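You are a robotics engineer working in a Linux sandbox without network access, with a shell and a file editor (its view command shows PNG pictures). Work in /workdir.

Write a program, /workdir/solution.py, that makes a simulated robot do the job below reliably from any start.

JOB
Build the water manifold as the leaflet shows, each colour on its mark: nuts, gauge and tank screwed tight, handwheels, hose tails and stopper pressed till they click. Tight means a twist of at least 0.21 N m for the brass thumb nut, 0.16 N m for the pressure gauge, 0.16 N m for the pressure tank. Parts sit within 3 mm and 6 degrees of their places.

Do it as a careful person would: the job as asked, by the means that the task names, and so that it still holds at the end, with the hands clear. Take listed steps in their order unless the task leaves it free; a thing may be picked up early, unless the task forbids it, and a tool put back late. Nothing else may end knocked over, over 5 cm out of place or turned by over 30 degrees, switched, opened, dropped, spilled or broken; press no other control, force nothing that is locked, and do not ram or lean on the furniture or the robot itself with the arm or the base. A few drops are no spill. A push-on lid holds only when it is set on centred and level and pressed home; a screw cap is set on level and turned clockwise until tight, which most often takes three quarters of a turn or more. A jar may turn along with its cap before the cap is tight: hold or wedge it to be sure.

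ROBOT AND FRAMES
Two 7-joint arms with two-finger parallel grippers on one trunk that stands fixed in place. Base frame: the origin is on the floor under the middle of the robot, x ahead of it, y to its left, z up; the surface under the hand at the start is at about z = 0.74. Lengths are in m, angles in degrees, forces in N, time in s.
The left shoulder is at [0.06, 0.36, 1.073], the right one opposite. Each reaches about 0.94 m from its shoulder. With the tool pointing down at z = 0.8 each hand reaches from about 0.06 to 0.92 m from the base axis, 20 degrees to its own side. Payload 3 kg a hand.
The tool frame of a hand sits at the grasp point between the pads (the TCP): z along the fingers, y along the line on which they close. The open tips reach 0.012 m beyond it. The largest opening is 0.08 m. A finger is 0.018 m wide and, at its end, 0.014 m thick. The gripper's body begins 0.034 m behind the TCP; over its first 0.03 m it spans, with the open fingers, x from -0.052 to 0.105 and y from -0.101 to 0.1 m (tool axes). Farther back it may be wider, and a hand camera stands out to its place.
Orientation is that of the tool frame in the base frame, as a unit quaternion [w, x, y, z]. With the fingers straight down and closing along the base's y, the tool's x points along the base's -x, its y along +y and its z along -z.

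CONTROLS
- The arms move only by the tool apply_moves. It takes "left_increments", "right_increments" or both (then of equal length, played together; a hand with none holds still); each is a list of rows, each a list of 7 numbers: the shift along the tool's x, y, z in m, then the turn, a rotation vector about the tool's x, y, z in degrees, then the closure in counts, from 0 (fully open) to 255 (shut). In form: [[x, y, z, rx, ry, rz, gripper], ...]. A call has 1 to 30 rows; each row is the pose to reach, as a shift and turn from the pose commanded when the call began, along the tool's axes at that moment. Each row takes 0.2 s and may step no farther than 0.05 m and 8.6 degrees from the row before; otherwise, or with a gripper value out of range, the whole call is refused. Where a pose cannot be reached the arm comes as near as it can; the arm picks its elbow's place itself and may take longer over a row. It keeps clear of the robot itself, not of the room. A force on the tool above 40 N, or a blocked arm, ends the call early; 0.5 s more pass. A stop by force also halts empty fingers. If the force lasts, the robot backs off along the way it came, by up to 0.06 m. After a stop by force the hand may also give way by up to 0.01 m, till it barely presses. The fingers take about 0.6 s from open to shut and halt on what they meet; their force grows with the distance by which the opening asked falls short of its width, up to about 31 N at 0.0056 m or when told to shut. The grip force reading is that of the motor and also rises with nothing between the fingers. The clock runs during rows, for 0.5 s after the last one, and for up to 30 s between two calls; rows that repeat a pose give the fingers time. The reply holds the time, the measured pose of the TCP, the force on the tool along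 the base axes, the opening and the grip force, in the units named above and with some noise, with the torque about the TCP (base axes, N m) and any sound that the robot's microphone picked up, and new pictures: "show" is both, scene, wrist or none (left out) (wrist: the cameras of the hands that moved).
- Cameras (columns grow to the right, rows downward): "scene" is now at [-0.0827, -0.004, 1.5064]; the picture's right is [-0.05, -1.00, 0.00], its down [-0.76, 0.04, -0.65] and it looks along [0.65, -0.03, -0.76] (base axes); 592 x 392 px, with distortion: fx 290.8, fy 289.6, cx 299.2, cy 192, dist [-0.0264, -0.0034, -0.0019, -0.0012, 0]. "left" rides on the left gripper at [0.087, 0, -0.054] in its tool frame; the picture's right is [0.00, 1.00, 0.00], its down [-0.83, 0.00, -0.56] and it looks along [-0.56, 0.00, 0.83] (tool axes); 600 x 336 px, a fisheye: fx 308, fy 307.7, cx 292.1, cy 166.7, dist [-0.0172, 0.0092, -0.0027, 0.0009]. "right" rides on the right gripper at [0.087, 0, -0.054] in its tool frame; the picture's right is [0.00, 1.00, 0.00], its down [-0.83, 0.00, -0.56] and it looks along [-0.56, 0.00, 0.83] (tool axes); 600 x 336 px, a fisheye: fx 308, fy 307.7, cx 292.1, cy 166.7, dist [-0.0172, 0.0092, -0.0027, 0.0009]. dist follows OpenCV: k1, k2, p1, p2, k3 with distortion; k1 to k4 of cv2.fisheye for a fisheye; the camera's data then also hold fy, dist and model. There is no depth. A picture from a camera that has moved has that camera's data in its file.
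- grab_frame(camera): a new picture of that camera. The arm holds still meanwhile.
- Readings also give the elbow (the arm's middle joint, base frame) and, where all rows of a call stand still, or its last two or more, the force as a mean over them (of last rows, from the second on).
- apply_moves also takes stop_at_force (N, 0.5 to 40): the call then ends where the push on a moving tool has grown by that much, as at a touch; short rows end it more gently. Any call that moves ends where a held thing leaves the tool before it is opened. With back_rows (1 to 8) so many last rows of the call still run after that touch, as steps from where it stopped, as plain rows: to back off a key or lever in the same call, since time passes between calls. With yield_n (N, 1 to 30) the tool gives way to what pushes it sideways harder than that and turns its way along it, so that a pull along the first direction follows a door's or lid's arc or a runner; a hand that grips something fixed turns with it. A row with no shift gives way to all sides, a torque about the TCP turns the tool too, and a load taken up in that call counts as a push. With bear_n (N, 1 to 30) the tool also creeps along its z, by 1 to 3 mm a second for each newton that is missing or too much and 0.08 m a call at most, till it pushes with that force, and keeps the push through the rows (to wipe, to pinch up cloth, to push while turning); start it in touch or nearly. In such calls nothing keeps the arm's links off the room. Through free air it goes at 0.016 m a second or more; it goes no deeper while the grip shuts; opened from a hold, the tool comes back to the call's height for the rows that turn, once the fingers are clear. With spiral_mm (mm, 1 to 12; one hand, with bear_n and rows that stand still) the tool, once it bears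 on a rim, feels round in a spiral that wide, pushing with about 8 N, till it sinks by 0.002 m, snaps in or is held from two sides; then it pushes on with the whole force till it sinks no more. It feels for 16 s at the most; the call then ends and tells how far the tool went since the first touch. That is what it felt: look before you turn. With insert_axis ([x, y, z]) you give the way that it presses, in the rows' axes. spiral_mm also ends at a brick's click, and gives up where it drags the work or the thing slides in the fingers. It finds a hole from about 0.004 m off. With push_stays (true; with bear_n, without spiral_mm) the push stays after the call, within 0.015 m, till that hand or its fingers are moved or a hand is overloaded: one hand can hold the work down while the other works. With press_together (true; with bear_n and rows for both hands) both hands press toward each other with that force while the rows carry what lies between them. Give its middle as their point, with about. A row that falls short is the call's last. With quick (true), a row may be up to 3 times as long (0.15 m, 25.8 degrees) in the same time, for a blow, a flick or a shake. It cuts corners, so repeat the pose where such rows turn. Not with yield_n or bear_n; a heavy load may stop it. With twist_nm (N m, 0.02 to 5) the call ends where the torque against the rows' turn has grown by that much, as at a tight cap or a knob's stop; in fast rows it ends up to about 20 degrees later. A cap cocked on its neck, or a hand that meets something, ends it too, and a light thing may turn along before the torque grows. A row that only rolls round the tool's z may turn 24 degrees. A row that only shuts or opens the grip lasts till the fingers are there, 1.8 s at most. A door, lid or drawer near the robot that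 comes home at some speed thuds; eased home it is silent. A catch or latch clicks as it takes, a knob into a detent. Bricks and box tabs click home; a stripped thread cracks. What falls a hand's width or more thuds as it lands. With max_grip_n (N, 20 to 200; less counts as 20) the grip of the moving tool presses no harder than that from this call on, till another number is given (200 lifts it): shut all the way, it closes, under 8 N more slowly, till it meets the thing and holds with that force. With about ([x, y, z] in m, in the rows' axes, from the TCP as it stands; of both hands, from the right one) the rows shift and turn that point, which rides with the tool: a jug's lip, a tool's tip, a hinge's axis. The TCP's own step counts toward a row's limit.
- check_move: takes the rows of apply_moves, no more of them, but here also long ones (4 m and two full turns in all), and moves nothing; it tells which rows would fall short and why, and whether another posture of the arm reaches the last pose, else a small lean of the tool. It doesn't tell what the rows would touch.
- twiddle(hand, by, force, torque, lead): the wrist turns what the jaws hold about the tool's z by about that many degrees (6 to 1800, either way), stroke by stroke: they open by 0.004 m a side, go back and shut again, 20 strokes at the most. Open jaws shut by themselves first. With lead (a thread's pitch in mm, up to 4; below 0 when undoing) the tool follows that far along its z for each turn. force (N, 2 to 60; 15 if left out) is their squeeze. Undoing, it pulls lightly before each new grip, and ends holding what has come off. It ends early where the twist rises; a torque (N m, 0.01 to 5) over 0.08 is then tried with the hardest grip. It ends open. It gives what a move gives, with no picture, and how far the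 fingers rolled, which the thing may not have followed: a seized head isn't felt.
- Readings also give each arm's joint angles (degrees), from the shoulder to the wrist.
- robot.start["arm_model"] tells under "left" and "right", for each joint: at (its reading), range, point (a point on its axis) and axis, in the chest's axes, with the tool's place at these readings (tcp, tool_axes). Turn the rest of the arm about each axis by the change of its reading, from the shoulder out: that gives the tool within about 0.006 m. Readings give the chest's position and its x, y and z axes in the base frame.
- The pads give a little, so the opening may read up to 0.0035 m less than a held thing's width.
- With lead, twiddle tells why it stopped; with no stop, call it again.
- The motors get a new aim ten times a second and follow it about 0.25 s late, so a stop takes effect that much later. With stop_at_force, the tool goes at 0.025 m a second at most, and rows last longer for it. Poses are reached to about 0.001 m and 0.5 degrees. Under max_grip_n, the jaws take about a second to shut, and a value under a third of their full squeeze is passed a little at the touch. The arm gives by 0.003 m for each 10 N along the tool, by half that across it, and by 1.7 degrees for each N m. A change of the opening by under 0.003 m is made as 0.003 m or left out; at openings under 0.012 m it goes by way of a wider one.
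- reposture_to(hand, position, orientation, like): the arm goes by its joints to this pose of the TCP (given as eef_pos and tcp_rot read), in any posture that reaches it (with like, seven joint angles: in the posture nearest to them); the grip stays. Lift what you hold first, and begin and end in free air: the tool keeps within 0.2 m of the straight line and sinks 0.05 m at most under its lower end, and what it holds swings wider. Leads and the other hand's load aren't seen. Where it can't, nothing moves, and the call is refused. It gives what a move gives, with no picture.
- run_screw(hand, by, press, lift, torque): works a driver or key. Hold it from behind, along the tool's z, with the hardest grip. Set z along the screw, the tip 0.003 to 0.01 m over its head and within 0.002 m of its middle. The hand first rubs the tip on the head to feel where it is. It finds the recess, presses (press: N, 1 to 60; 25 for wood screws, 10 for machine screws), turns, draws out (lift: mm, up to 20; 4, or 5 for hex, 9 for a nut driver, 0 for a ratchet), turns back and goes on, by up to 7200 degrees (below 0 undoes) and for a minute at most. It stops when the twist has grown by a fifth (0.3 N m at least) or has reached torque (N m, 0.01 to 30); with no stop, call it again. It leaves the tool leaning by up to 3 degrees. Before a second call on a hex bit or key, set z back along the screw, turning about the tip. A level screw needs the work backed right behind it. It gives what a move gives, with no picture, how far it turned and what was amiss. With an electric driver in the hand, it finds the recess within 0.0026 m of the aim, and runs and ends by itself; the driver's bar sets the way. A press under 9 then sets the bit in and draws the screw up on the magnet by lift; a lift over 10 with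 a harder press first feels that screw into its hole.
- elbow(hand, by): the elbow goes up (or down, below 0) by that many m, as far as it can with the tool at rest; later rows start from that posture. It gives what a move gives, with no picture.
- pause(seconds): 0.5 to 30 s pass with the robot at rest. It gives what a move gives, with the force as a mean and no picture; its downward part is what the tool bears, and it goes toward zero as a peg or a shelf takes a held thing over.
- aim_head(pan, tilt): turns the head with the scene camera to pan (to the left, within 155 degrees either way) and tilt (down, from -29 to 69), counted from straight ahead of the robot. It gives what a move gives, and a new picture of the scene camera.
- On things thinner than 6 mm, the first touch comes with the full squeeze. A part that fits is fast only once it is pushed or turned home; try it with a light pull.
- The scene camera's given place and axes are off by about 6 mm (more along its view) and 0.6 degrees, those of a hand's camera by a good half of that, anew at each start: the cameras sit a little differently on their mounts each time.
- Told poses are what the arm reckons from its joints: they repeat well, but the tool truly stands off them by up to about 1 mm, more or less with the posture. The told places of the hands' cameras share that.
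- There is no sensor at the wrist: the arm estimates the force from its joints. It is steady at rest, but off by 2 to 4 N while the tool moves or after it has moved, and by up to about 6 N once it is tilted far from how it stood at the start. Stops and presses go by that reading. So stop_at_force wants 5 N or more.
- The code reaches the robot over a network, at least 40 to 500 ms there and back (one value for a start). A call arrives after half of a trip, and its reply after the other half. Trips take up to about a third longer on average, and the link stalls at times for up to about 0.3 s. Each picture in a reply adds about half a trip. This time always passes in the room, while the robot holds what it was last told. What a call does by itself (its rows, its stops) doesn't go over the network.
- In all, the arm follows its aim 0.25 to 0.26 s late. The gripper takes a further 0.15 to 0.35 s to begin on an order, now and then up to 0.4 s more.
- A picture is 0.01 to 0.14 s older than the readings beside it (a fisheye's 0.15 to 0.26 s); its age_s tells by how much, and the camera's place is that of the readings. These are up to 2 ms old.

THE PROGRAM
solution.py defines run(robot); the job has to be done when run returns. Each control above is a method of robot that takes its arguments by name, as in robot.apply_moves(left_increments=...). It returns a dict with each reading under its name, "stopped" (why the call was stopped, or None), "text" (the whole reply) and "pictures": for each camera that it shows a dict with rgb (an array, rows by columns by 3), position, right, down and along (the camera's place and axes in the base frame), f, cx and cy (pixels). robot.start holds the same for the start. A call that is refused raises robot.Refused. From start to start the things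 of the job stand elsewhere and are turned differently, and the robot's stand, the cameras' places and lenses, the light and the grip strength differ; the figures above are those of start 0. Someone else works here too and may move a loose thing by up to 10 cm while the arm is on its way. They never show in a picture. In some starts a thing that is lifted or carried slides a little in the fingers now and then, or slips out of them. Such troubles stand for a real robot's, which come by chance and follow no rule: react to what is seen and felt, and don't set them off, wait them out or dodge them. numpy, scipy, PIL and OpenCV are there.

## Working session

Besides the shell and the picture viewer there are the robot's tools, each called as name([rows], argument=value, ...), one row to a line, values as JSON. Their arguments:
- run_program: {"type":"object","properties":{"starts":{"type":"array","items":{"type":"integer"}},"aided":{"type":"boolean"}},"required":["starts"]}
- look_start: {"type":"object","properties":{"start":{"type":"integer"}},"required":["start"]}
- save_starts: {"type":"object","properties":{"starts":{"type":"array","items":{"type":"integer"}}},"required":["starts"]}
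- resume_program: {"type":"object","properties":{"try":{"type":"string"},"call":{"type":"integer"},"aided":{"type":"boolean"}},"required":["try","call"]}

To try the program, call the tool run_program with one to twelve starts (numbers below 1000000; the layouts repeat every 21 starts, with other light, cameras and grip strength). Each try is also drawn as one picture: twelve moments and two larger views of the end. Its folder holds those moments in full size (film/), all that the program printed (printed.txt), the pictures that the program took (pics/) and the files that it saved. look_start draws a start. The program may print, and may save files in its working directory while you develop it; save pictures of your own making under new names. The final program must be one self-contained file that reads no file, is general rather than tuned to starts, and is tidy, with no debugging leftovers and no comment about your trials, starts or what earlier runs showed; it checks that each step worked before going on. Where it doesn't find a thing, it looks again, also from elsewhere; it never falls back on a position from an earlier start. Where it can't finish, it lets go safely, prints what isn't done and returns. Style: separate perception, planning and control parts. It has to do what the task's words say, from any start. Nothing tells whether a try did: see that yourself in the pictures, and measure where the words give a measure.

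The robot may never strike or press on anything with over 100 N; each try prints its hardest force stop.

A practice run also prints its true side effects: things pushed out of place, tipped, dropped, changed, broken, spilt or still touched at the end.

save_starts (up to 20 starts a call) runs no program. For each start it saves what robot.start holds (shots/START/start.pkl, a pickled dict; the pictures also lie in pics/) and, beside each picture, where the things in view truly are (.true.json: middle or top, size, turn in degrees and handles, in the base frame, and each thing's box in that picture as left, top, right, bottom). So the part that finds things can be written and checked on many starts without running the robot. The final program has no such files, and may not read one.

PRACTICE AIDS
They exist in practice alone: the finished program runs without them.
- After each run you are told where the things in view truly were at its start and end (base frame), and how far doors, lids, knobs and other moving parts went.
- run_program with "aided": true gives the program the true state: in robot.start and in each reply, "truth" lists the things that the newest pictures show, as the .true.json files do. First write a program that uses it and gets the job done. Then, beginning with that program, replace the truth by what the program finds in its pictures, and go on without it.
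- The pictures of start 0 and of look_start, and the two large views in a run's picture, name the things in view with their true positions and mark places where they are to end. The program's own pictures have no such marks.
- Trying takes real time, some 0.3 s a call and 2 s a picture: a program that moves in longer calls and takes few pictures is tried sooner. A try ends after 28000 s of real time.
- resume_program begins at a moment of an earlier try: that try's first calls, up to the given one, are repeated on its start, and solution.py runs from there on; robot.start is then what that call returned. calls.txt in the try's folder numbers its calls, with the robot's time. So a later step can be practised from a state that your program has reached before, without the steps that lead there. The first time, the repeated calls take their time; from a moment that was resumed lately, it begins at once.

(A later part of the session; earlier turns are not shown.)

run_program(starts=[5,3,12,16,18,19], aided=true)

```text
start 5: the program ran to its end; ended at 1201 s after 568 calls; force stops 0; side effects: none; picture: runs/018_start5/film.png
truly, at the start (base frame, m): manifold block middle [0.515, 0.012, 0.789], turned -90.0 degrees; valve cartridge middle [0.315, -0.167, 0.77], turned -7.0 degrees; valve cartridge middle [0.635, -0.365, 0.779], turned -65.0 degrees; valve cartridge middle [0.649, 0.417, 0.779], turned 75.0 degrees; valve cartridge middle [0.377, 0.213, 0.779], turned -101.0 degrees; keeper plate middle [0.385, 0.012, 0.759], turned -90.0 degrees; valve handwheel middle [0.461, -0.416, 0.753], turned 71.0 degrees; hose tail middle [0.348, -0.332, 0.759], turned -5.0 degrees; valve handwheel middle [0.311, -0.262, 0.748], turned 87.0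 degrees; hose tail middle [0.314, -0.385, 0.751], turned 129.0 degrees; valve handwheel middle [0.396, 0.404, 0.756], turned 123.0 degrees; hose tail middle [0.32, 0.085, 0.751], turned 116.0 degrees; valve handwheel middle [0.543, 0.422, 0.756], turned -1.0 degrees; blanking stopper middle [0.538, 0.293, 0.758], turned -137.0 degrees; brass thumb nut middle [0.553, 0.361, 0.757], turned 111.0 degrees; brass thumb nut middle [0.418, -0.347, 0.757], turned -3.0 degrees
truly, at the end (base frame, m): manifold block middle [0.519, 0.006, 0.789], turned -90.0 degrees; valve cartridge middle [0.49, 0.032, 0.805], turned -24.0 degrees; keeper plate middle [0.49, 0.006, 0.809], turned -90.0 degrees; valve handwheel middle [0.49, 0.032, 0.835], turned 164.0 degrees; hose tail middle [0.551, 0.084, 0.806], turned -159.0 degrees; valve handwheel middle [0.49, 0.083, 0.835], turned 130.0 degrees; hose tail middle [0.551, 0.032, 0.806], turned -45.0 degrees; valve handwheel middle [0.49, -0.072, 0.835], turned 91.0 degrees; hose tail middle [0.55, -0.02, 0.806], turned 143.0 degrees; valve handwheel middle [0.49, -0.02, 0.835], turned -55.0 degrees; blanking stopper middle [0.55, -0.072, 0.794], turned -175.0 degrees; brass thumb nut middle [0.491, 0.14, 0.82], turned 62.0 degrees; brass thumb nut middle [0.49, -0.128, 0.82], turned 2.0 degrees; pressure gauge middle [0.551, 0.14, 0.812], turned 80.0 degrees; pressure tank middle [0.55, -0.128, 0.843], turned -146.0 degrees
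The manifold is built.

start 3: the program ran to its end; ended at 1421 s after 596 calls; force stops 0; side effects: none; picture: runs/018_start3/film.png
truly, at the start (base frame, m): manifold block middle [0.455, 0.04, 0.789], turned -90.0 degrees; valve cartridge middle [0.448, -0.427, 0.756], turned -18.0 degrees; valve cartridge middle [0.48, -0.239, 0.779], turned 171.0 degrees; valve cartridge middle [0.323, 0.43, 0.779], turned 35.0 degrees; valve cartridge middle [0.495, 0.355, 0.779], turned -74.0 degrees; keeper plate middle [0.325, 0.04, 0.759], turned -90.0 degrees; valve handwheel middle [0.423, -0.205, 0.756], turned 28.0 degrees; hose tail middle [0.4, -0.399, 0.751], turned -168.0 degrees; valve handwheel middle [0.384, -0.306, 0.756], turned -52.0 degrees; hose tail middle [0.324, -0.153, 0.759], turned -144.0 degrees; valve handwheel middle [0.26, 0.273, 0.751], turned 84.0 degrees; hose tail middle [0.452, 0.454, 0.759], turned -108.0 degrees; valve handwheel middle [0.322, 0.246, 0.756], turned 83.0 degrees; blanking stopper middle [0.31, 0.319, 0.758], turned 135.0 degrees; brass thumb nut middle [0.598, 0.454, 0.757], turned 75.0 degrees; brass thumb nut middle [0.532, -0.349, 0.757], turned -57.0 degrees
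truly, at the end (base frame, m): manifold block middle [0.451, 0.04, 0.789], turned -90.0 degrees; valve cartridge middle [0.423, 0.065, 0.805], turned 56.0 degrees; valve cartridge middle [0.423, 0.013, 0.805], turned -16.0 degrees; keeper plate middle [0.423, 0.039, 0.809], turned -89.0 degrees; valve handwheel middle [0.423, 0.065, 0.835], turned 37.0 degrees; hose tail middle [0.482, 0.118, 0.806], turned 175.0 degrees; valve handwheel middle [0.423, 0.117, 0.835], turned -8.0 degrees; hose tail middle [0.483, 0.066, 0.806], turned -149.0 degrees; valve handwheel middle [0.423, -0.039, 0.835], turned 34.0 degrees; hose tail middle [0.483, 0.014, 0.806], turned -178.0 degrees; valve handwheel middle [0.423, 0.013, 0.835], turned 60.0 degrees; blanking stopper middle [0.483, -0.038, 0.794], turned 158.0 degrees; brass thumb nut middle [0.422, 0.173, 0.82], turned -10.0 degrees; brass thumb nut middle [0.423, -0.095, 0.82], turned -43.0 degrees; pressure gauge middle [0.482, 0.174, 0.812], turned 44.0 degrees; pressure tank middle [0.483, -0.094, 0.843], turned -150.0 degrees
The manifold is built.

start 12: the program ran to its end; ended at 1237 s after 550 calls; force stops 0; side effects: none; picture: runs/018_start12/film.png
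truly, at the start (base frame, m): manifold block middle [0.505, -0.01, 0.789], turned -90.0 degrees; valve cartridge middle [0.522, -0.407, 0.779], turned 25.0 degrees; valve cartridge middle [0.545, -0.309, 0.779], turned 147.0 degrees; valve cartridge middle [0.47, 0.366, 0.779], turned -66.0 degrees; valve cartridge middle [0.594, 0.312, 0.779], turned 97.0 degrees; keeper plate middle [0.375, -0.01, 0.759], turned -90.0 degrees; valve handwheel middle [0.316, -0.287, 0.752], turned -76.0 degrees; hose tail middle [0.36, -0.4, 0.759], turned 51.0 degrees; valve handwheel middle [0.441, -0.315, 0.756], turned 6.0 degrees; hose tail middle [0.422, -0.42, 0.759], turned 28.0 degrees; valve handwheel middle [0.314, 0.086, 0.752], turned -132.0 degrees; hose tail middle [0.407, 0.249, 0.759], turned -48.0 degrees; valve handwheel middle [0.43, 0.421, 0.752], turned 91.0 degrees; blanking stopper middle [0.473, 0.251, 0.758], turned 175.0 degrees; brass thumb nut middle [0.52, 0.365, 0.757], turned -84.0 degrees; brass thumb nut middle [0.459, -0.242, 0.757], turned 92.0 degrees
truly, at the end (base frame, m): manifold block middle [0.505, -0.014, 0.789], turned -90.0 degrees; valve cartridge middle [0.478, 0.012, 0.805], turned 83.0 degrees; valve cartridge middle [0.477, 0.064, 0.805], turned -166.0 degrees; valve cartridge middle [0.477, -0.091, 0.805], turned -106.0 degrees; valve cartridge middle [0.477, -0.041, 0.805], turned 57.0 degrees; keeper plate middle [0.477, -0.013, 0.809], turned -89.0 degrees; valve handwheel middle [0.478, 0.012, 0.835], turned 22.0 degrees; hose tail middle [0.537, 0.064, 0.806], turned -132.0 degrees; valve handwheel middle [0.477, 0.064, 0.835], turned 62.0 degrees; hose tail middle [0.537, 0.012, 0.806], turned -162.0 degrees; valve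 handwheel middle [0.477, -0.041, 0.835], turned -38.0 degrees; hose tail middle [0.537, -0.04, 0.806], turned 173.0 degrees; valve handwheel middle [0.477, -0.091, 0.835], turned -38.0 degrees; blanking stopper middle [0.537, -0.092, 0.794], turned 131.0 degrees; brass thumb nut middle [0.477, 0.12, 0.82], turned -132.0 degrees; brass thumb nut middle [0.477, -0.148, 0.82], turned 94.0 degrees
The manifold is built.

start 16: the program ran to its end; ended at 647 s after 329 calls; force stops 0; side effects: none; picture: runs/018_start16/film.png
truly, at the start (base frame, m): manifold block middle [0.442, -0.024, 0.789], turned -90.0 degrees; valve cartridge middle [0.577, -0.494, 0.756], turned -88.0 degrees; valve cartridge middle [0.29, -0.219, 0.779], turned -32.0 degrees; valve cartridge middle [0.651, 0.317, 0.755], turned 85.0 degrees; valve cartridge middle [0.55, 0.374, 0.779], turned -15.0 degrees; keeper plate middle [0.312, -0.024, 0.759], turned -90.0 degrees; valve handwheel middle [0.502, -0.451, 0.753], turned 141.0 degrees; hose tail middle [0.483, -0.291, 0.759], turned -15.0 degrees; valve handwheel middle [0.461, -0.242, 0.756], turned -21.0 degrees; hose tail middle [0.464, -0.392, 0.759], turned -91.0 degrees; valve handwheel middle [0.328, 0.183, 0.756], turned 167.0 degrees; hose tail middle [0.272, 0.165, 0.76], turned -141.0 degrees; valve handwheel middle [0.336, 0.278, 0.756], turned -164.0 degrees; blanking stopper middle [0.277, 0.362, 0.758], turned -90.0 degrees; brass thumb nut middle [0.478, 0.352, 0.757], turned 100.0 degrees; brass thumb nut middle [0.311, -0.412, 0.757], turned -158.0 degrees
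truly, at the end (base frame, m): manifold block middle [0.442, -0.025, 0.789], turned -90.0 degrees; valve cartridge middle [0.414, 0.001, 0.805], turned 22.0 degrees; valve cartridge middle [0.414, 0.052, 0.805], turned 12.0 degrees; valve cartridge middle [0.415, -0.103, 0.805], turned 29.0 degrees; valve cartridge middle [0.414, -0.051, 0.805], turned -73.0 degrees; keeper plate middle [0.414, -0.025, 0.809], turned -90.0 degrees; valve handwheel middle [0.502, -0.452, 0.753], turned 141.0 degrees; hose tail middle [0.483, -0.292, 0.76], turned -15.0 degrees; valve handwheel middle [0.462, -0.243, 0.756], turned -21.0 degrees; hose tail middle [0.464, -0.393, 0.76], turned -91.0 degrees; valve handwheel middle [0.329, 0.182, 0.756], turned 167.0 degrees; hose tail middle [0.272, 0.165, 0.76], turned -141.0 degrees; valve handwheel middle [0.337, 0.277, 0.756], turned -164.0 degrees; blanking stopper middle [0.278, 0.361, 0.758], turned -91.0 degrees; brass thumb nut middle [0.414, 0.109, 0.82], turned 36.0 degrees; brass thumb nut middle [0.295, -0.176, 0.757], turned -157.0 degrees
Stopped: too many setbacks (dev).
Not done: thumb nut at +134 mm along the block; blue hose tail at -78 mm along the block; blue hose tail at -26 mm along the block; red hose tail at +26 mm along the block; blanking stopper at +78 mm along the block; blue handwheel at -78 mm along the block; blue handwheel at -26 mm along the block; red handwheel at +26 mm along the block; red handwheel at +78 mm along the block; pressure gauge at -134 mm along the block; pressure tank at +134 mm along the block.

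start 18: the program ran to its end; ended at 1178 s after 536 calls; force stops 0; side effects: none; picture: runs/018_start18/film.png
truly, at the start (base frame, m): manifold block middle [0.455, -0.11, 0.789], turned -90.0 degrees; valve cartridge middle [0.491, -0.382, 0.779], turned -95.0 degrees; valve cartridge middle [0.284, -0.444, 0.779], turned -60.0 degrees; valve cartridge middle [0.329, 0.11, 0.779], turned 71.0 degrees; valve cartridge middle [0.396, 0.133, 0.779], turned 140.0 degrees; keeper plate middle [0.325, -0.11, 0.759], turned -90.0 degrees; valve handwheel middle [0.301, -0.506, 0.756], turned 102.0 degrees; hose tail middle [0.382, -0.375, 0.76], turned 1.0 degrees; valve handwheel middle [0.268, -0.184, 0.753], turned -133.0 degrees; hose tail middle [0.411, -0.544, 0.752], turned -137.0 degrees; valve handwheel middle [0.611, 0.216, 0.754], turned -75.0 degrees; hose tail middle [0.3, 0.264, 0.76], turned 3.0 degrees; valve handwheel middle [0.437, 0.28, 0.756], turned 147.0 degrees; blanking stopper middle [0.566, 0.305, 0.758], turned 134.0 degrees; brass thumb nut middle [0.382, 0.195, 0.757], turned -130.0 degrees; brass thumb nut middle [0.347, -0.358, 0.757], turned 173.0 degrees
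truly, at the end (base frame, m): manifold block middle [0.453, -0.112, 0.789], turned -89.0 degrees; valve cartridge middle [0.425, -0.034, 0.805], turned -47.0 degrees; valve cartridge middle [0.425, -0.086, 0.805], turned -6.0 degrees; valve cartridge middle [0.426, -0.138, 0.805], turned 115.0 degrees; keeper plate middle [0.426, -0.113, 0.809], turned -89.0 degrees; valve handwheel middle [0.425, -0.034, 0.835], turned -150.0 degrees; hose tail middle [0.484, -0.033, 0.806], turned 142.0 degrees; valve handwheel middle [0.425, -0.086, 0.835], turned -46.0 degrees; hose tail middle [0.485, -0.085, 0.806], turned -165.0 degrees; valve handwheel middle [0.426, -0.189, 0.835], turned -112.0 degrees; hose tail middle [0.486, -0.137, 0.806], turned 163.0 degrees; valve handwheel middle [0.426, -0.138, 0.835], turned 111.0 degrees; blanking stopper middle [0.486, -0.189, 0.794], turned 128.0 degrees; brass thumb nut middle [0.424, 0.022, 0.82], turned -180.0 degrees; brass thumb nut middle [0.427, -0.246, 0.82], turned -138.0 degrees; pressure gauge middle [0.484, 0.023, 0.812], turned 99.0 degrees
The manifold is built.

start 19: the program ran to its end; ended at 619 s after 269 calls; force stops 0; side effects: none; picture: runs/018_start19/film.png
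truly, at the start (base frame, m): manifold block middle [0.497, -0.087, 0.789], turned -90.0 degrees; valve cartridge middle [0.515, -0.5, 0.779], turned 49.0 degrees; valve cartridge middle [0.526, -0.312, 0.779], turned -49.0 degrees; valve cartridge middle [0.41, 0.145, 0.779], turned 33.0 degrees; valve cartridge middle [0.476, 0.311, 0.779], turned 171.0 degrees; keeper plate middle [0.367, -0.086, 0.759], turned -90.0 degrees; valve handwheel middle [0.327, -0.274, 0.756], turned -62.0 degrees; hose tail middle [0.325, -0.141, 0.759], turned 19.0 degrees; valve handwheel middle [0.467, -0.305, 0.756], turned -85.0 degrees; hose tail middle [0.57, -0.473, 0.759], turned 95.0 degrees; valve handwheel middle [0.438, 0.243, 0.756], turned 41.0 degrees; hose tail middle [0.373, 0.199, 0.759], turned -130.0 degrees; valve handwheel middle [0.311, 0.094, 0.753], turned 102.0 degrees; blanking stopper middle [0.501, 0.204, 0.758], turned 94.0 degrees; brass thumb nut middle [0.331, 0.313, 0.757], turned 48.0 degrees; brass thumb nut middle [0.621, -0.473, 0.757], turned 133.0 degrees
truly, at the end (base frame, m): manifold block middle [0.497, -0.087, 0.789], turned -90.0 degrees; valve cartridge middle [0.469, -0.061, 0.805], turned 111.0 degrees; valve cartridge middle [0.469, -0.009, 0.805], turned -19.0 degrees; valve cartridge middle [0.469, -0.112, 0.805], turned 20.0 degrees; valve cartridge middle [0.468, -0.165, 0.805], turned 125.0 degrees; keeper plate middle [0.469, -0.086, 0.809], turned -90.0 degrees; valve handwheel middle [0.327, -0.274, 0.756], turned -62.0 degrees; hose tail middle [0.325, -0.14, 0.76], turned 19.0 degrees; valve handwheel middle [0.467, -0.304, 0.756], turned -85.0 degrees; hose tail middle [0.57, -0.473, 0.76], turned 95.0 degrees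; valve handwheel middle [0.438, 0.243, 0.756], turned 41.0 degrees; hose tail middle [0.374, 0.199, 0.76], turned -130.0 degrees; valve handwheel middle [0.31, 0.094, 0.753], turned 102.0 degrees; blanking stopper middle [0.502, 0.204, 0.758], turned 95.0 degrees; brass thumb nut middle [0.332, 0.314, 0.757], turned 48.0 degrees; brass thumb nut middle [0.469, 0.047, 0.82], turned 155.0 degrees
Stopped: too many setbacks (dev).
Not done: thumb nut at +134 mm along the block; blue hose tail at -78 mm along the block; blue hose tail at -26 mm along the block; red hose tail at +26 mm along the block; blanking stopper at +78 mm along the block; blue handwheel at -78 mm along the block; blue handwheel at -26 mm along the block; red handwheel at +26 mm along the block; red handwheel at +78 mm along the block; pressure gauge at -134 mm along the block; pressure tank at +134 mm along the block.
```

```bash
cd /workdir; ls runs | tail -20; wc -l dev/src/*
```

```text
014_start4
015_start1
016_start11
016_start12
016_start14
016_start2
016_start8
016_start9
017_start0
017_start17
017_start5
017_start6
017_start8
017_start9
018_start12
018_start16
018_start18
018_start19
018_start3
018_start5
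    18 dev/src/00_head.py
   168 dev/src/10_geometry.py
   245 dev/src/20_shapes.py
   377 dev/src/30_views.py
   347 dev/src/40_scene.py
   504 dev/src/50_planning.py
   613 dev/src/60_control.py
  2272 total
```

```bash
cd /workdir; tail -60 runs/018_start16/log.txt; echo ------; tail -60 runs/018_start19/log.txt
```

```text
 219   450 aim R  (0.412 -0.162 0.839) spin 65 tilt 22 open 43 cost 6
 223   458 load thumb nut firm 0.42 slid 0.41 ag 0.74 n 35 was [-10.04  -0.7   18.2 ] [ 0.37 -0.01 -0.93] is [-10.49  -0.8   18.12] [ 0.37 -0.01 -0.93]
 223   458 block ag 0.86 n 12 [-0.06  0.25  0.11] -0.0
 223   458 SETBACK the block has moved
 230   469 block ag 0.90 n 359 [-0.05  0.07 -0.1 ] 0.02
 230   469 scene: pressure tank [585  -8 774] t90 y-121 | pressure gauge [552 184 775] t0 y-80 | red hose tail [271 164 760] t91 y-51 | blue hose tail [ 483 -291  759] t90 y75 | blue hose tail [ 464 -392  760] t91 y-1 | red handwheel [335 277 757] t0 y82 | red handwheel [327 182 757] t0 y147 | blue handwheel [ 461 -243  757] t0 y-21 | blue handwheel [ 502 -451  755] t41 y-88 | blanking stopper [276 360 760] t80 y137 MISSING []
 230   469 aim R  (0.412 -0.162 0.839) spin 65 tilt 22 open 43 cost 6
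 234   477 load thumb nut firm 0.40 slid 0.40 ag 0.75 n 36 was [-10.49  -0.8   18.12] [ 0.37 -0.01 -0.93] is [-10.56  -0.48  18.37] [ 0.37 -0.01 -0.93]
 234   477 block ag 0.71 n 12 [-0.13  0.06  0.2 ] -0.01
 234   477 SETBACK the block has moved
 241   488 block ag 0.91 n 358 [ 0.03 -0.22 -0.18] -0.01
 241   488 scene: pressure tank [585  -8 774] t90 y-121 | pressure gauge [552 184 775] t0 y-80 | red hose tail [271 164 760] t91 y-51 | blue hose tail [ 483 -291  759] t90 y75 | blue hose tail [ 464 -392  760] t91 y-1 | red handwheel [335 277 757] t0 y82 | red handwheel [327 182 757] t0 y147 | blue handwheel [ 461 -243  757] t0 y-21 | blue handwheel [ 502 -451  755] t41 y-88 | blanking stopper [276 360 760] t80 y137 MISSING []
 241   488 aim R  (0.412 -0.163 0.839) spin 65 tilt 22 open 43 cost 6
 245   496 load thumb nut firm 0.42 slid 0.40 ag 0.74 n 35 was [-10.56  -0.48  18.37] [ 0.37 -0.01 -0.93] is [-10.69  -0.55  18.53] [ 0.37 -0.01 -0.93]
 245   496 block ag 0.82 n 14 [-0.11  1.03  0.4 ] 0.01
 245   496 SETBACK the block has moved
 252   507 block ag 0.90 n 359 [-0.37  0.16  0.63] -0.05
 252   507 scene: pressure tank [585  -8 774] t90 y-121 | pressure gauge [552 184 775] t0 y-80 | red hose tail [271 164 760] t91 y-51 | blue hose tail [ 483 -291  759] t90 y75 | blue hose tail [ 464 -392  760] t91 y-1 | red handwheel [335 277 757] t0 y82 | red handwheel [327 182 757] t0 y147 | blue handwheel [ 461 -243  757] t0 y-21 | blue handwheel [ 502 -451  755] t41 y-88 | blanking stopper [276 360 760] t80 y137 MISSING []
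 252   507 aim R  (0.411 -0.162 0.840) spin 65 tilt 22 open 43 cost 6
 256   515 load thumb nut firm 0.41 slid 0.40 ag 0.77 n 36 was [-10.69  -0.55  18.53] [ 0.37 -0.01 -0.93] is [-10.93  -0.45  18.47] [ 0.37 -0.01 -0.93]
 256   515 block ag 0.72 n 13 [ 0.36  0.34 -0.23] 0.04
 256   515 SETBACK the block has moved
 263   526 block ag 0.90 n 352 [ 0.39  0.12 -0.7 ] 0.02
 263   526 scene: pressure tank [585  -8 774] t90 y-121 | pressure gauge [552 184 775] t0 y-80 | red hose tail [271 164 760] t91 y-51 | blue hose tail [ 483 -291  759] t90 y75 | blue hose tail [ 464 -392  760] t91 y-1 | red handwheel [335 277 757] t0 y82 | red handwheel [327 182 757] t0 y147 | blue handwheel [ 461 -243  757] t0 y-21 | blue handwheel [ 502 -451  755] t41 y-88 | blanking stopper [276 360 760] t80 y137 MISSING []
 263   526 aim R  (0.412 -0.163 0.839) spin 65 tilt 22 open 43 cost 6
 267   535 load thumb nut firm 0.40 slid 0.39 ag 0.77 n 36 was [-10.93  -0.45  18.47] [ 0.37 -0.01 -0.93] is [-11.06  -0.34  18.6 ] [ 0.37 -0.01 -0.93]
 267   535 block ag 0.75 n 12 [-0.15  0.36  0.46] -0.0
 267   535 SETBACK the block has moved
 274   546 block ag 0.91 n 358 [ 0.17  0.21 -0.3 ] 0.03
 274   546 scene: pressure tank [585  -8 774] t90 y-121 | pressure gauge [552 184 775] t0 y-80 | red hose tail [271 164 760] t91 y-51 | blue hose tail [ 483 -291  759] t90 y75 | blue hose tail [ 464 -392  760] t91 y-1 | red handwheel [335 277 757] t0 y82 | red handwheel [327 182 757] t0 y147 | blue handwheel [ 461 -243  757] t0 y-21 | blue handwheel [ 502 -451  755] t41 y-88 | blanking stopper [276 360 760] t80 y137 MISSING []
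 274   546 aim R  (0.412 -0.162 0.839) spin 65 tilt 22 open 43 cost 6
 278   555 load thumb nut firm 0.43 slid 0.41 ag 0.72 n 34 was [-11.06  -0.34  18.6 ] [ 0.37 -0.01 -0.93] is [-10.95  -0.72  18.96] [ 0.37 -0.01 -0.93]
 278   555 block ag 0.75 n 12 [-0.25  0.13  0.76] -0.02
 278   555 SETBACK the block has moved
 285   567 block ag 0.90 n 360 [-0.48 -0.13  0.39] -0.03
 285   567 scene: pressure tank [585  -8 774] t90 y-121 | pressure gauge [552 184 775] t0 y-80 | red hose tail [271 164 760] t91 y-51 | blue hose tail [ 483 -291  759] t90 y75 | blue hose tail [ 464 -392  760] t91 y-1 | red handwheel [335 277 757] t0 y82 | red handwheel [327 182 757] t0 y147 | blue handwheel [ 461 -243  757] t0 y-21 | blue handwheel [ 502 -451  755] t41 y-88 | blanking stopper [276 360 760] t80 y137 MISSING []
 285   567 aim R  (0.411 -0.162 0.840) spin 65 tilt 22 open 43 cost 6
 289   575 load thumb nut firm 0.40 slid 0.39 ag 0.74 n 35 was [-10.95  -0.72  18.96] [ 0.37 -0.01 -0.93] is [-11.02  -0.74  19.12] [ 0.37 -0.02 -0.93]
 289   575 block ag 0.78 n 14 [0.2  0.23 0.38] 0.02
 289   575 SETBACK the block has moved
 296   587 block ag 0.93 n 364 [ 0.41 -0.   -0.19] 0.01
 296   587 scene: pressure tank [585  -8 774] t90 y-121 | pressure gauge [552 184 775] t0 y-80 | red hose tail [271 164 760] t91 y-51 | blue hose tail [ 483 -291  759] t90 y75 | blue hose tail [ 464 -392  760] t91 y-1 | red handwheel [335 277 757] t0 y82 | red handwheel [327 182 757] t0 y147 | blue handwheel [ 461 -243  757] t0 y-21 | blue handwheel [ 502 -451  755] t41 y-88 | blanking stopper [276 360 760] t80 y137 MISSING []
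 296   587 aim R  (0.412 -0.162 0.840) spin 65 tilt 22 open 43 cost 6
 300   595 load thumb nut firm 0.40 slid 0.40 ag 0.76 n 35 was [-11.02  -0.74  19.12] [ 0.37 -0.02 -0.93] is [-11.06  -0.48  19.14] [ 0.37 -0.02 -0.93]
 300   595 block ag 0.79 n 15 [-0.88  0.05  0.54] -0.06
 300   595 SETBACK the block has moved
 307   606 block ag 0.90 n 360 [-0.06 -0.13  0.39] 0.01
 307   606 scene: pressure tank [585  -8 774] t90 y-121 | pressure gauge [552 184 775] t0 y-80 | red hose tail [271 164 760] t91 y-51 | blue hose tail [ 483 -291  759] t90 y75 | blue hose tail [ 464 -392  760] t91 y-1 | red handwheel [335 277 757] t0 y82 | red handwheel [327 182 757] t0 y147 | blue handwheel [ 461 -243  757] t0 y-21 | blue handwheel [ 502 -451  755] t41 y-88 | blanking stopper [276 360 760] t80 y137 MISSING []
 307   606 aim R  (0.412 -0.162 0.840) spin 65 tilt 22 open 43 cost 6
 311   614 load thumb nut firm 0.41 slid 0.40 ag 0.76 n 35 was [-11.06  -0.48  19.14] [ 0.37 -0.02 -0.93] is [-11.33  -0.55  18.89] [ 0.38 -0.02 -0.93]
 311   614 block ag 0.78 n 14 [-1.12  0.3   0.15] -0.07
 311   614 SETBACK the block has moved
 318   625 block ag 0.91 n 360 [ 0.09  0.07 -0.19] -0.03
 318   625 scene: pressure tank [585  -8 774] t90 y-121 | pressure gauge [552 184 775] t0 y-80 | red hose tail [271 164 760] t91 y-51 | blue hose tail [ 483 -291  759] t90 y75 | blue hose tail [ 464 -392  760] t91 y-1 | red handwheel [335 277 757] t0 y82 | red handwheel [327 182 757] t0 y147 | blue handwheel [ 461 -243  757] t0 y-21 | blue handwheel [ 502 -451  755] t41 y-88 | blanking stopper [276 360 760] t80 y137 MISSING []
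 318   625 aim R  (0.412 -0.163 0.840) spin 65 tilt 22 open 43 cost 6
 322   633 load thumb nut firm 0.38 slid 0.38 ag 0.77 n 36 was [-11.33  -0.55  18.89] [ 0.38 -0.02 -0.93] is [-11.3   -0.34  19.06] [ 0.38 -0.02 -0.92]
 322   633 block ag 0.71 n 12 [-0.6   0.36  0.35] -0.04
 322   633 SETBACK the block has moved
 322   633 aim R thumb nut t0 y47 (0.293 -0.176 0.771) spin 45 tilt 22 open 39 cost 5
 324   637 load thumb nut firm 0.33 slid 0.32 ag 0.87 n 41 was [-11.3   -0.34  19.06] [ 0.38 -0.02 -0.92] is [-11.51  -0.66  18.85] [ 0.38 -0.02 -0.93]
------
 158   332 aim R  (0.470 0.047 0.829) spin 90 tilt 0 open 39 cost 4
 160   334 block ag 1.00 n 55 [-0.86 -0.01 -0.02] -0.01
 160   334 slot thumb nut at -134 mm along the block ag 0.61 n 45 share 0.76 [-0.03  0.09  5.21]
 191   438    > twiddle {'by': 180, 'force': 25, 'torque': 0.27, 'lead': 1.0499999999999998}  ['fingers rolled: 180.0', 'strokes: 2']
 192   453    > twiddle {'by': 180, 'force': 25, 'torque': 0.27, 'lead': 1.0499999999999998} the twist at the wrist rose to the torque asked for ['fingers rolled: 2.0', 'strokes: 2']
 193   454 block ag 1.00 n 101 [ 1.1  -0.15  0.23] 0.28
 193   454 slot thumb nut at -134 mm along the block ag 0.62 n 46 share 0.80 [ 0.11  0.04 -0.48]
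 193   454 ===== thumb nut at +134 mm along the block real 920
 193   454 aim L thumb nut t0 y-93 (0.332 0.313 0.766) spin -75 tilt 25 open 45 cost 21
 197   465 SETBACK the thumb nut has moved
 202   474 block ag 0.75 n 21 [-0.8  -1.38 -0.42] -0.07
 202   474 scene: pressure tank [ 617 -322  774] t92 y-8 | pressure gauge [631   1 775] t0 y-12 | blue hose tail [ 326 -142  760] t92 y109 | red hose tail [373 198 759] t90 y-40 | red handwheel [438 242 757] t0 y118 | blue hose tail [ 570 -474  759] t90 y-175 | blue handwheel [ 328 -275  757] t0 y-104 | blue handwheel [ 467 -305  757] t0 y-106 | red handwheel [311  92 754] t38 y179 | blanking stopper [501 203 758] t78 y-39 | thumb nut [332 313 757] t0 y-11 MISSING []
 202   474 aim L thumb nut t0 y-11 (0.332 0.313 0.766) spin -75 tilt 25 open 45 cost 20
 204   480 confirm thumb nut ag 0.20 share -0.18 shift [ 0.9  -0.54 -0.  ]
 204   480 SETBACK the thumb nut has moved
 209   490 block ag 0.77 n 20 [ 0.32 -0.09 -0.02] -0.07
 209   490 scene: pressure tank [ 617 -322  774] t92 y-8 | pressure gauge [631   1 775] t0 y-12 | blue hose tail [ 326 -142  760] t92 y109 | red hose tail [373 198 759] t90 y-40 | red handwheel [438 242 757] t0 y118 | blue hose tail [ 570 -474  759] t90 y-175 | blue handwheel [ 328 -275  757] t0 y-104 | blue handwheel [ 467 -305  757] t0 y-106 | red handwheel [311  92 754] t38 y179 | blanking stopper [501 203 758] t78 y-39 | thumb nut [331 313 757] t0 y-16 MISSING []
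 209   490 aim L thumb nut t0 y-16 (0.331 0.313 0.766) spin -75 tilt 25 open 45 cost 20
 211   495 confirm thumb nut ag 0.28 share -0.28 shift [ 1.03  0.43 -0.  ]
 211   495 SETBACK the thumb nut has moved
 216   505 block ag 0.86 n 25 [-0.55  0.06 -0.01] -0.07
 216   505 scene: pressure tank [ 617 -322  774] t92 y-8 | pressure gauge [631   1 775] t0 y-12 | blue hose tail [ 326 -142  760] t92 y109 | red hose tail [373 198 759] t90 y-40 | red handwheel [438 242 757] t0 y118 | blue hose tail [ 570 -474  759] t90 y-175 | blue handwheel [ 328 -275  757] t0 y-104 | blue handwheel [ 467 -305  757] t0 y-106 | red handwheel [311  92 754] t38 y179 | blanking stopper [501 203 758] t78 y-39 | thumb nut [331 312 757] t0 y-11 MISSING []
 216   505 aim L thumb nut t0 y-11 (0.331 0.312 0.766) spin -75 tilt 25 open 45 cost 20
 218   511 confirm thumb nut ag 0.23 share -0.34 shift [ 1.15  1.12 -0.  ]
 218   511 SETBACK the thumb nut has moved
 223   520 block ag 0.78 n 21 [ 0.24 -0.26  0.02] -0.06
 223   520 scene: pressure tank [ 617 -322  774] t92 y-8 | pressure gauge [631   1 775] t0 y-12 | blue hose tail [ 326 -142  760] t92 y109 | red hose tail [373 198 759] t90 y-40 | red handwheel [438 242 757] t0 y118 | blue hose tail [ 570 -474  759] t90 y-175 | blue handwheel [ 328 -275  757] t0 y-104 | blue handwheel [ 467 -305  757] t0 y-106 | red handwheel [311  92 754] t38 y179 | blanking stopper [501 203 758] t78 y-39 | thumb nut [332 313 757] t0 y-16 MISSING []
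 223   520 aim L thumb nut t0 y-16 (0.332 0.313 0.766) spin -75 tilt 25 open 45 cost 20
 225   526 confirm thumb nut ag 0.29 share -0.25 shift [ 1.08  0.8  -0.  ]
 225   526 SETBACK the thumb nut has moved
 230   535 block ag 0.76 n 19 [-0.44  0.46 -0.05] 0.0
 230   535 scene: pressure tank [ 617 -322  774] t92 y-8 | pressure gauge [631   1 775] t0 y-12 | blue hose tail [ 326 -142  760] t92 y109 | red hose tail [373 198 759] t90 y-40 | red handwheel [438 242 757] t0 y118 | blue hose tail [ 570 -474  759] t90 y-175 | blue handwheel [ 328 -275  757] t0 y-104 | blue handwheel [ 467 -305  757] t0 y-106 | red handwheel [311  92 754] t38 y179 | blanking stopper [501 203 758] t78 y-39 | thumb nut [331 312 757] t0 y-8 MISSING []
 230   535 aim L thumb nut t0 y-8 (0.331 0.312 0.766) spin -75 tilt 25 open 45 cost 20
 232   540 confirm thumb nut ag 0.23 share -0.30 shift [ 1.1   1.14 -0.  ]
 232   540 SETBACK the thumb nut has moved
 237   550 block ag 0.78 n 21 [-0.    0.19  0.02] -0.04
 237   550 scene: pressure tank [ 617 -322  774] t92 y-8 | pressure gauge [631   1 775] t0 y-12 | blue hose tail [ 326 -142  760] t92 y109 | red hose tail [373 198 759] t90 y-40 | red handwheel [438 242 757] t0 y118 | blue hose tail [ 570 -474  759] t90 y-175 | blue handwheel [ 328 -275  757] t0 y-104 | blue handwheel [ 467 -305  757] t0 y-106 | red handwheel [311  92 754] t38 y179 | blanking stopper [501 203 758] t78 y-39 | thumb nut [331 312 757] t0 y-12 MISSING []
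 237   550 aim L thumb nut t0 y-12 (0.331 0.312 0.766) spin -75 tilt 25 open 45 cost 20
 239   555 confirm thumb nut ag 0.23 share -0.21 shift [ 0.81  1.   -0.  ]
 239   555 SETBACK the thumb nut has moved
 244   565 block ag 0.77 n 20 [ 0.02 -0.05  0.02] 0.02
 244   565 scene: pressure tank [ 617 -322  774] t92 y-8 | pressure gauge [631   1 775] t0 y-12 | blue hose tail [ 326 -142  760] t92 y109 | red hose tail [373 198 759] t90 y-40 | red handwheel [438 242 757] t0 y118 | blue hose tail [ 570 -474  759] t90 y-175 | blue handwheel [ 328 -275  757] t0 y-104 | blue handwheel [ 467 -305  757] t0 y-106 | red handwheel [311  92 754] t38 y179 | blanking stopper [501 203 758] t78 y-39 | thumb nut [331 313 757] t0 y-33 MISSING []
 244   565 aim L thumb nut t0 y-33 (0.331 0.313 0.766) spin -75 tilt 25 open 45 cost 20
 246   570 confirm thumb nut ag 0.27 share -0.29 shift [ 1.21  0.92 -0.  ]
 246   570 SETBACK the thumb nut has moved
 251   579 block ag 0.77 n 20 [ 0.18 -0.02  0.  ] -0.0
 251   579 scene: pressure tank [ 617 -322  774] t92 y-8 | pressure gauge [631   1 775] t0 y-12 | blue hose tail [ 326 -142  760] t92 y109 | red hose tail [373 198 759] t90 y-40 | red handwheel [438 242 757] t0 y118 | blue hose tail [ 570 -474  759] t90 y-175 | blue handwheel [ 328 -275  757] t0 y-104 | blue handwheel [ 467 -305  757] t0 y-106 | red handwheel [311  92 754] t38 y179 | blanking stopper [501 203 758] t78 y-39 | thumb nut [332 313 757] t0 y-15 MISSING []
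 251   579 aim L thumb nut t0 y-15 (0.332 0.313 0.766) spin -75 tilt 25 open 45 cost 20
 253   584 confirm thumb nut ag 0.28 share -0.22 shift [ 0.79  0.34 -0.  ]
 253   584 SETBACK the thumb nut has moved
 258   593 block ag 0.86 n 25 [ 0.12 -0.53  0.04] -0.0
 258   593 scene: pressure tank [ 617 -322  774] t92 y-8 | pressure gauge [631   1 775] t0 y-12 | blue hose tail [ 326 -142  760] t92 y109 | red hose tail [373 198 759] t90 y-40 | red handwheel [438 242 757] t0 y118 | blue hose tail [ 570 -474  759] t90 y-175 | blue handwheel [ 328 -275  757] t0 y-104 | blue handwheel [ 467 -305  757] t0 y-106 | red handwheel [311  92 754] t38 y179 | blanking stopper [501 203 758] t78 y-39 | thumb nut [332 313 757] t0 y-27 MISSING []
 258   593 aim L thumb nut t0 y-27 (0.332 0.313 0.766) spin -75 tilt 25 open 45 cost 20
 260   599 confirm thumb nut ag 0.24 share -0.19 shift [ 0.64  0.78 -0.  ]
 260   599 SETBACK the thumb nut has moved
 265   608 block ag 0.78 n 21 [-0.45  0.56 -0.09] -0.02
 265   608 scene: pressure tank [ 617 -322  774] t92 y-8 | pressure gauge [631   1 775] t0 y-12 | blue hose tail [ 326 -142  760] t92 y109 | red hose tail [373 198 759] t90 y-40 | red handwheel [438 242 757] t0 y118 | blue hose tail [ 570 -474  759] t90 y-175 | blue handwheel [ 328 -275  757] t0 y-104 | blue handwheel [ 467 -305  757] t0 y-106 | red handwheel [311  92 754] t38 y179 | blanking stopper [501 203 758] t78 y-39 | thumb nut [331 312 757] t0 y-7 MISSING []
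 265   608 aim L thumb nut t0 y-7 (0.331 0.312 0.766) spin -75 tilt 25 open 45 cost 20
 267   614 confirm thumb nut ag 0.20 share -0.28 shift [ 0.8   1.03 -0.  ]
 267   614 SETBACK the thumb nut has moved
```

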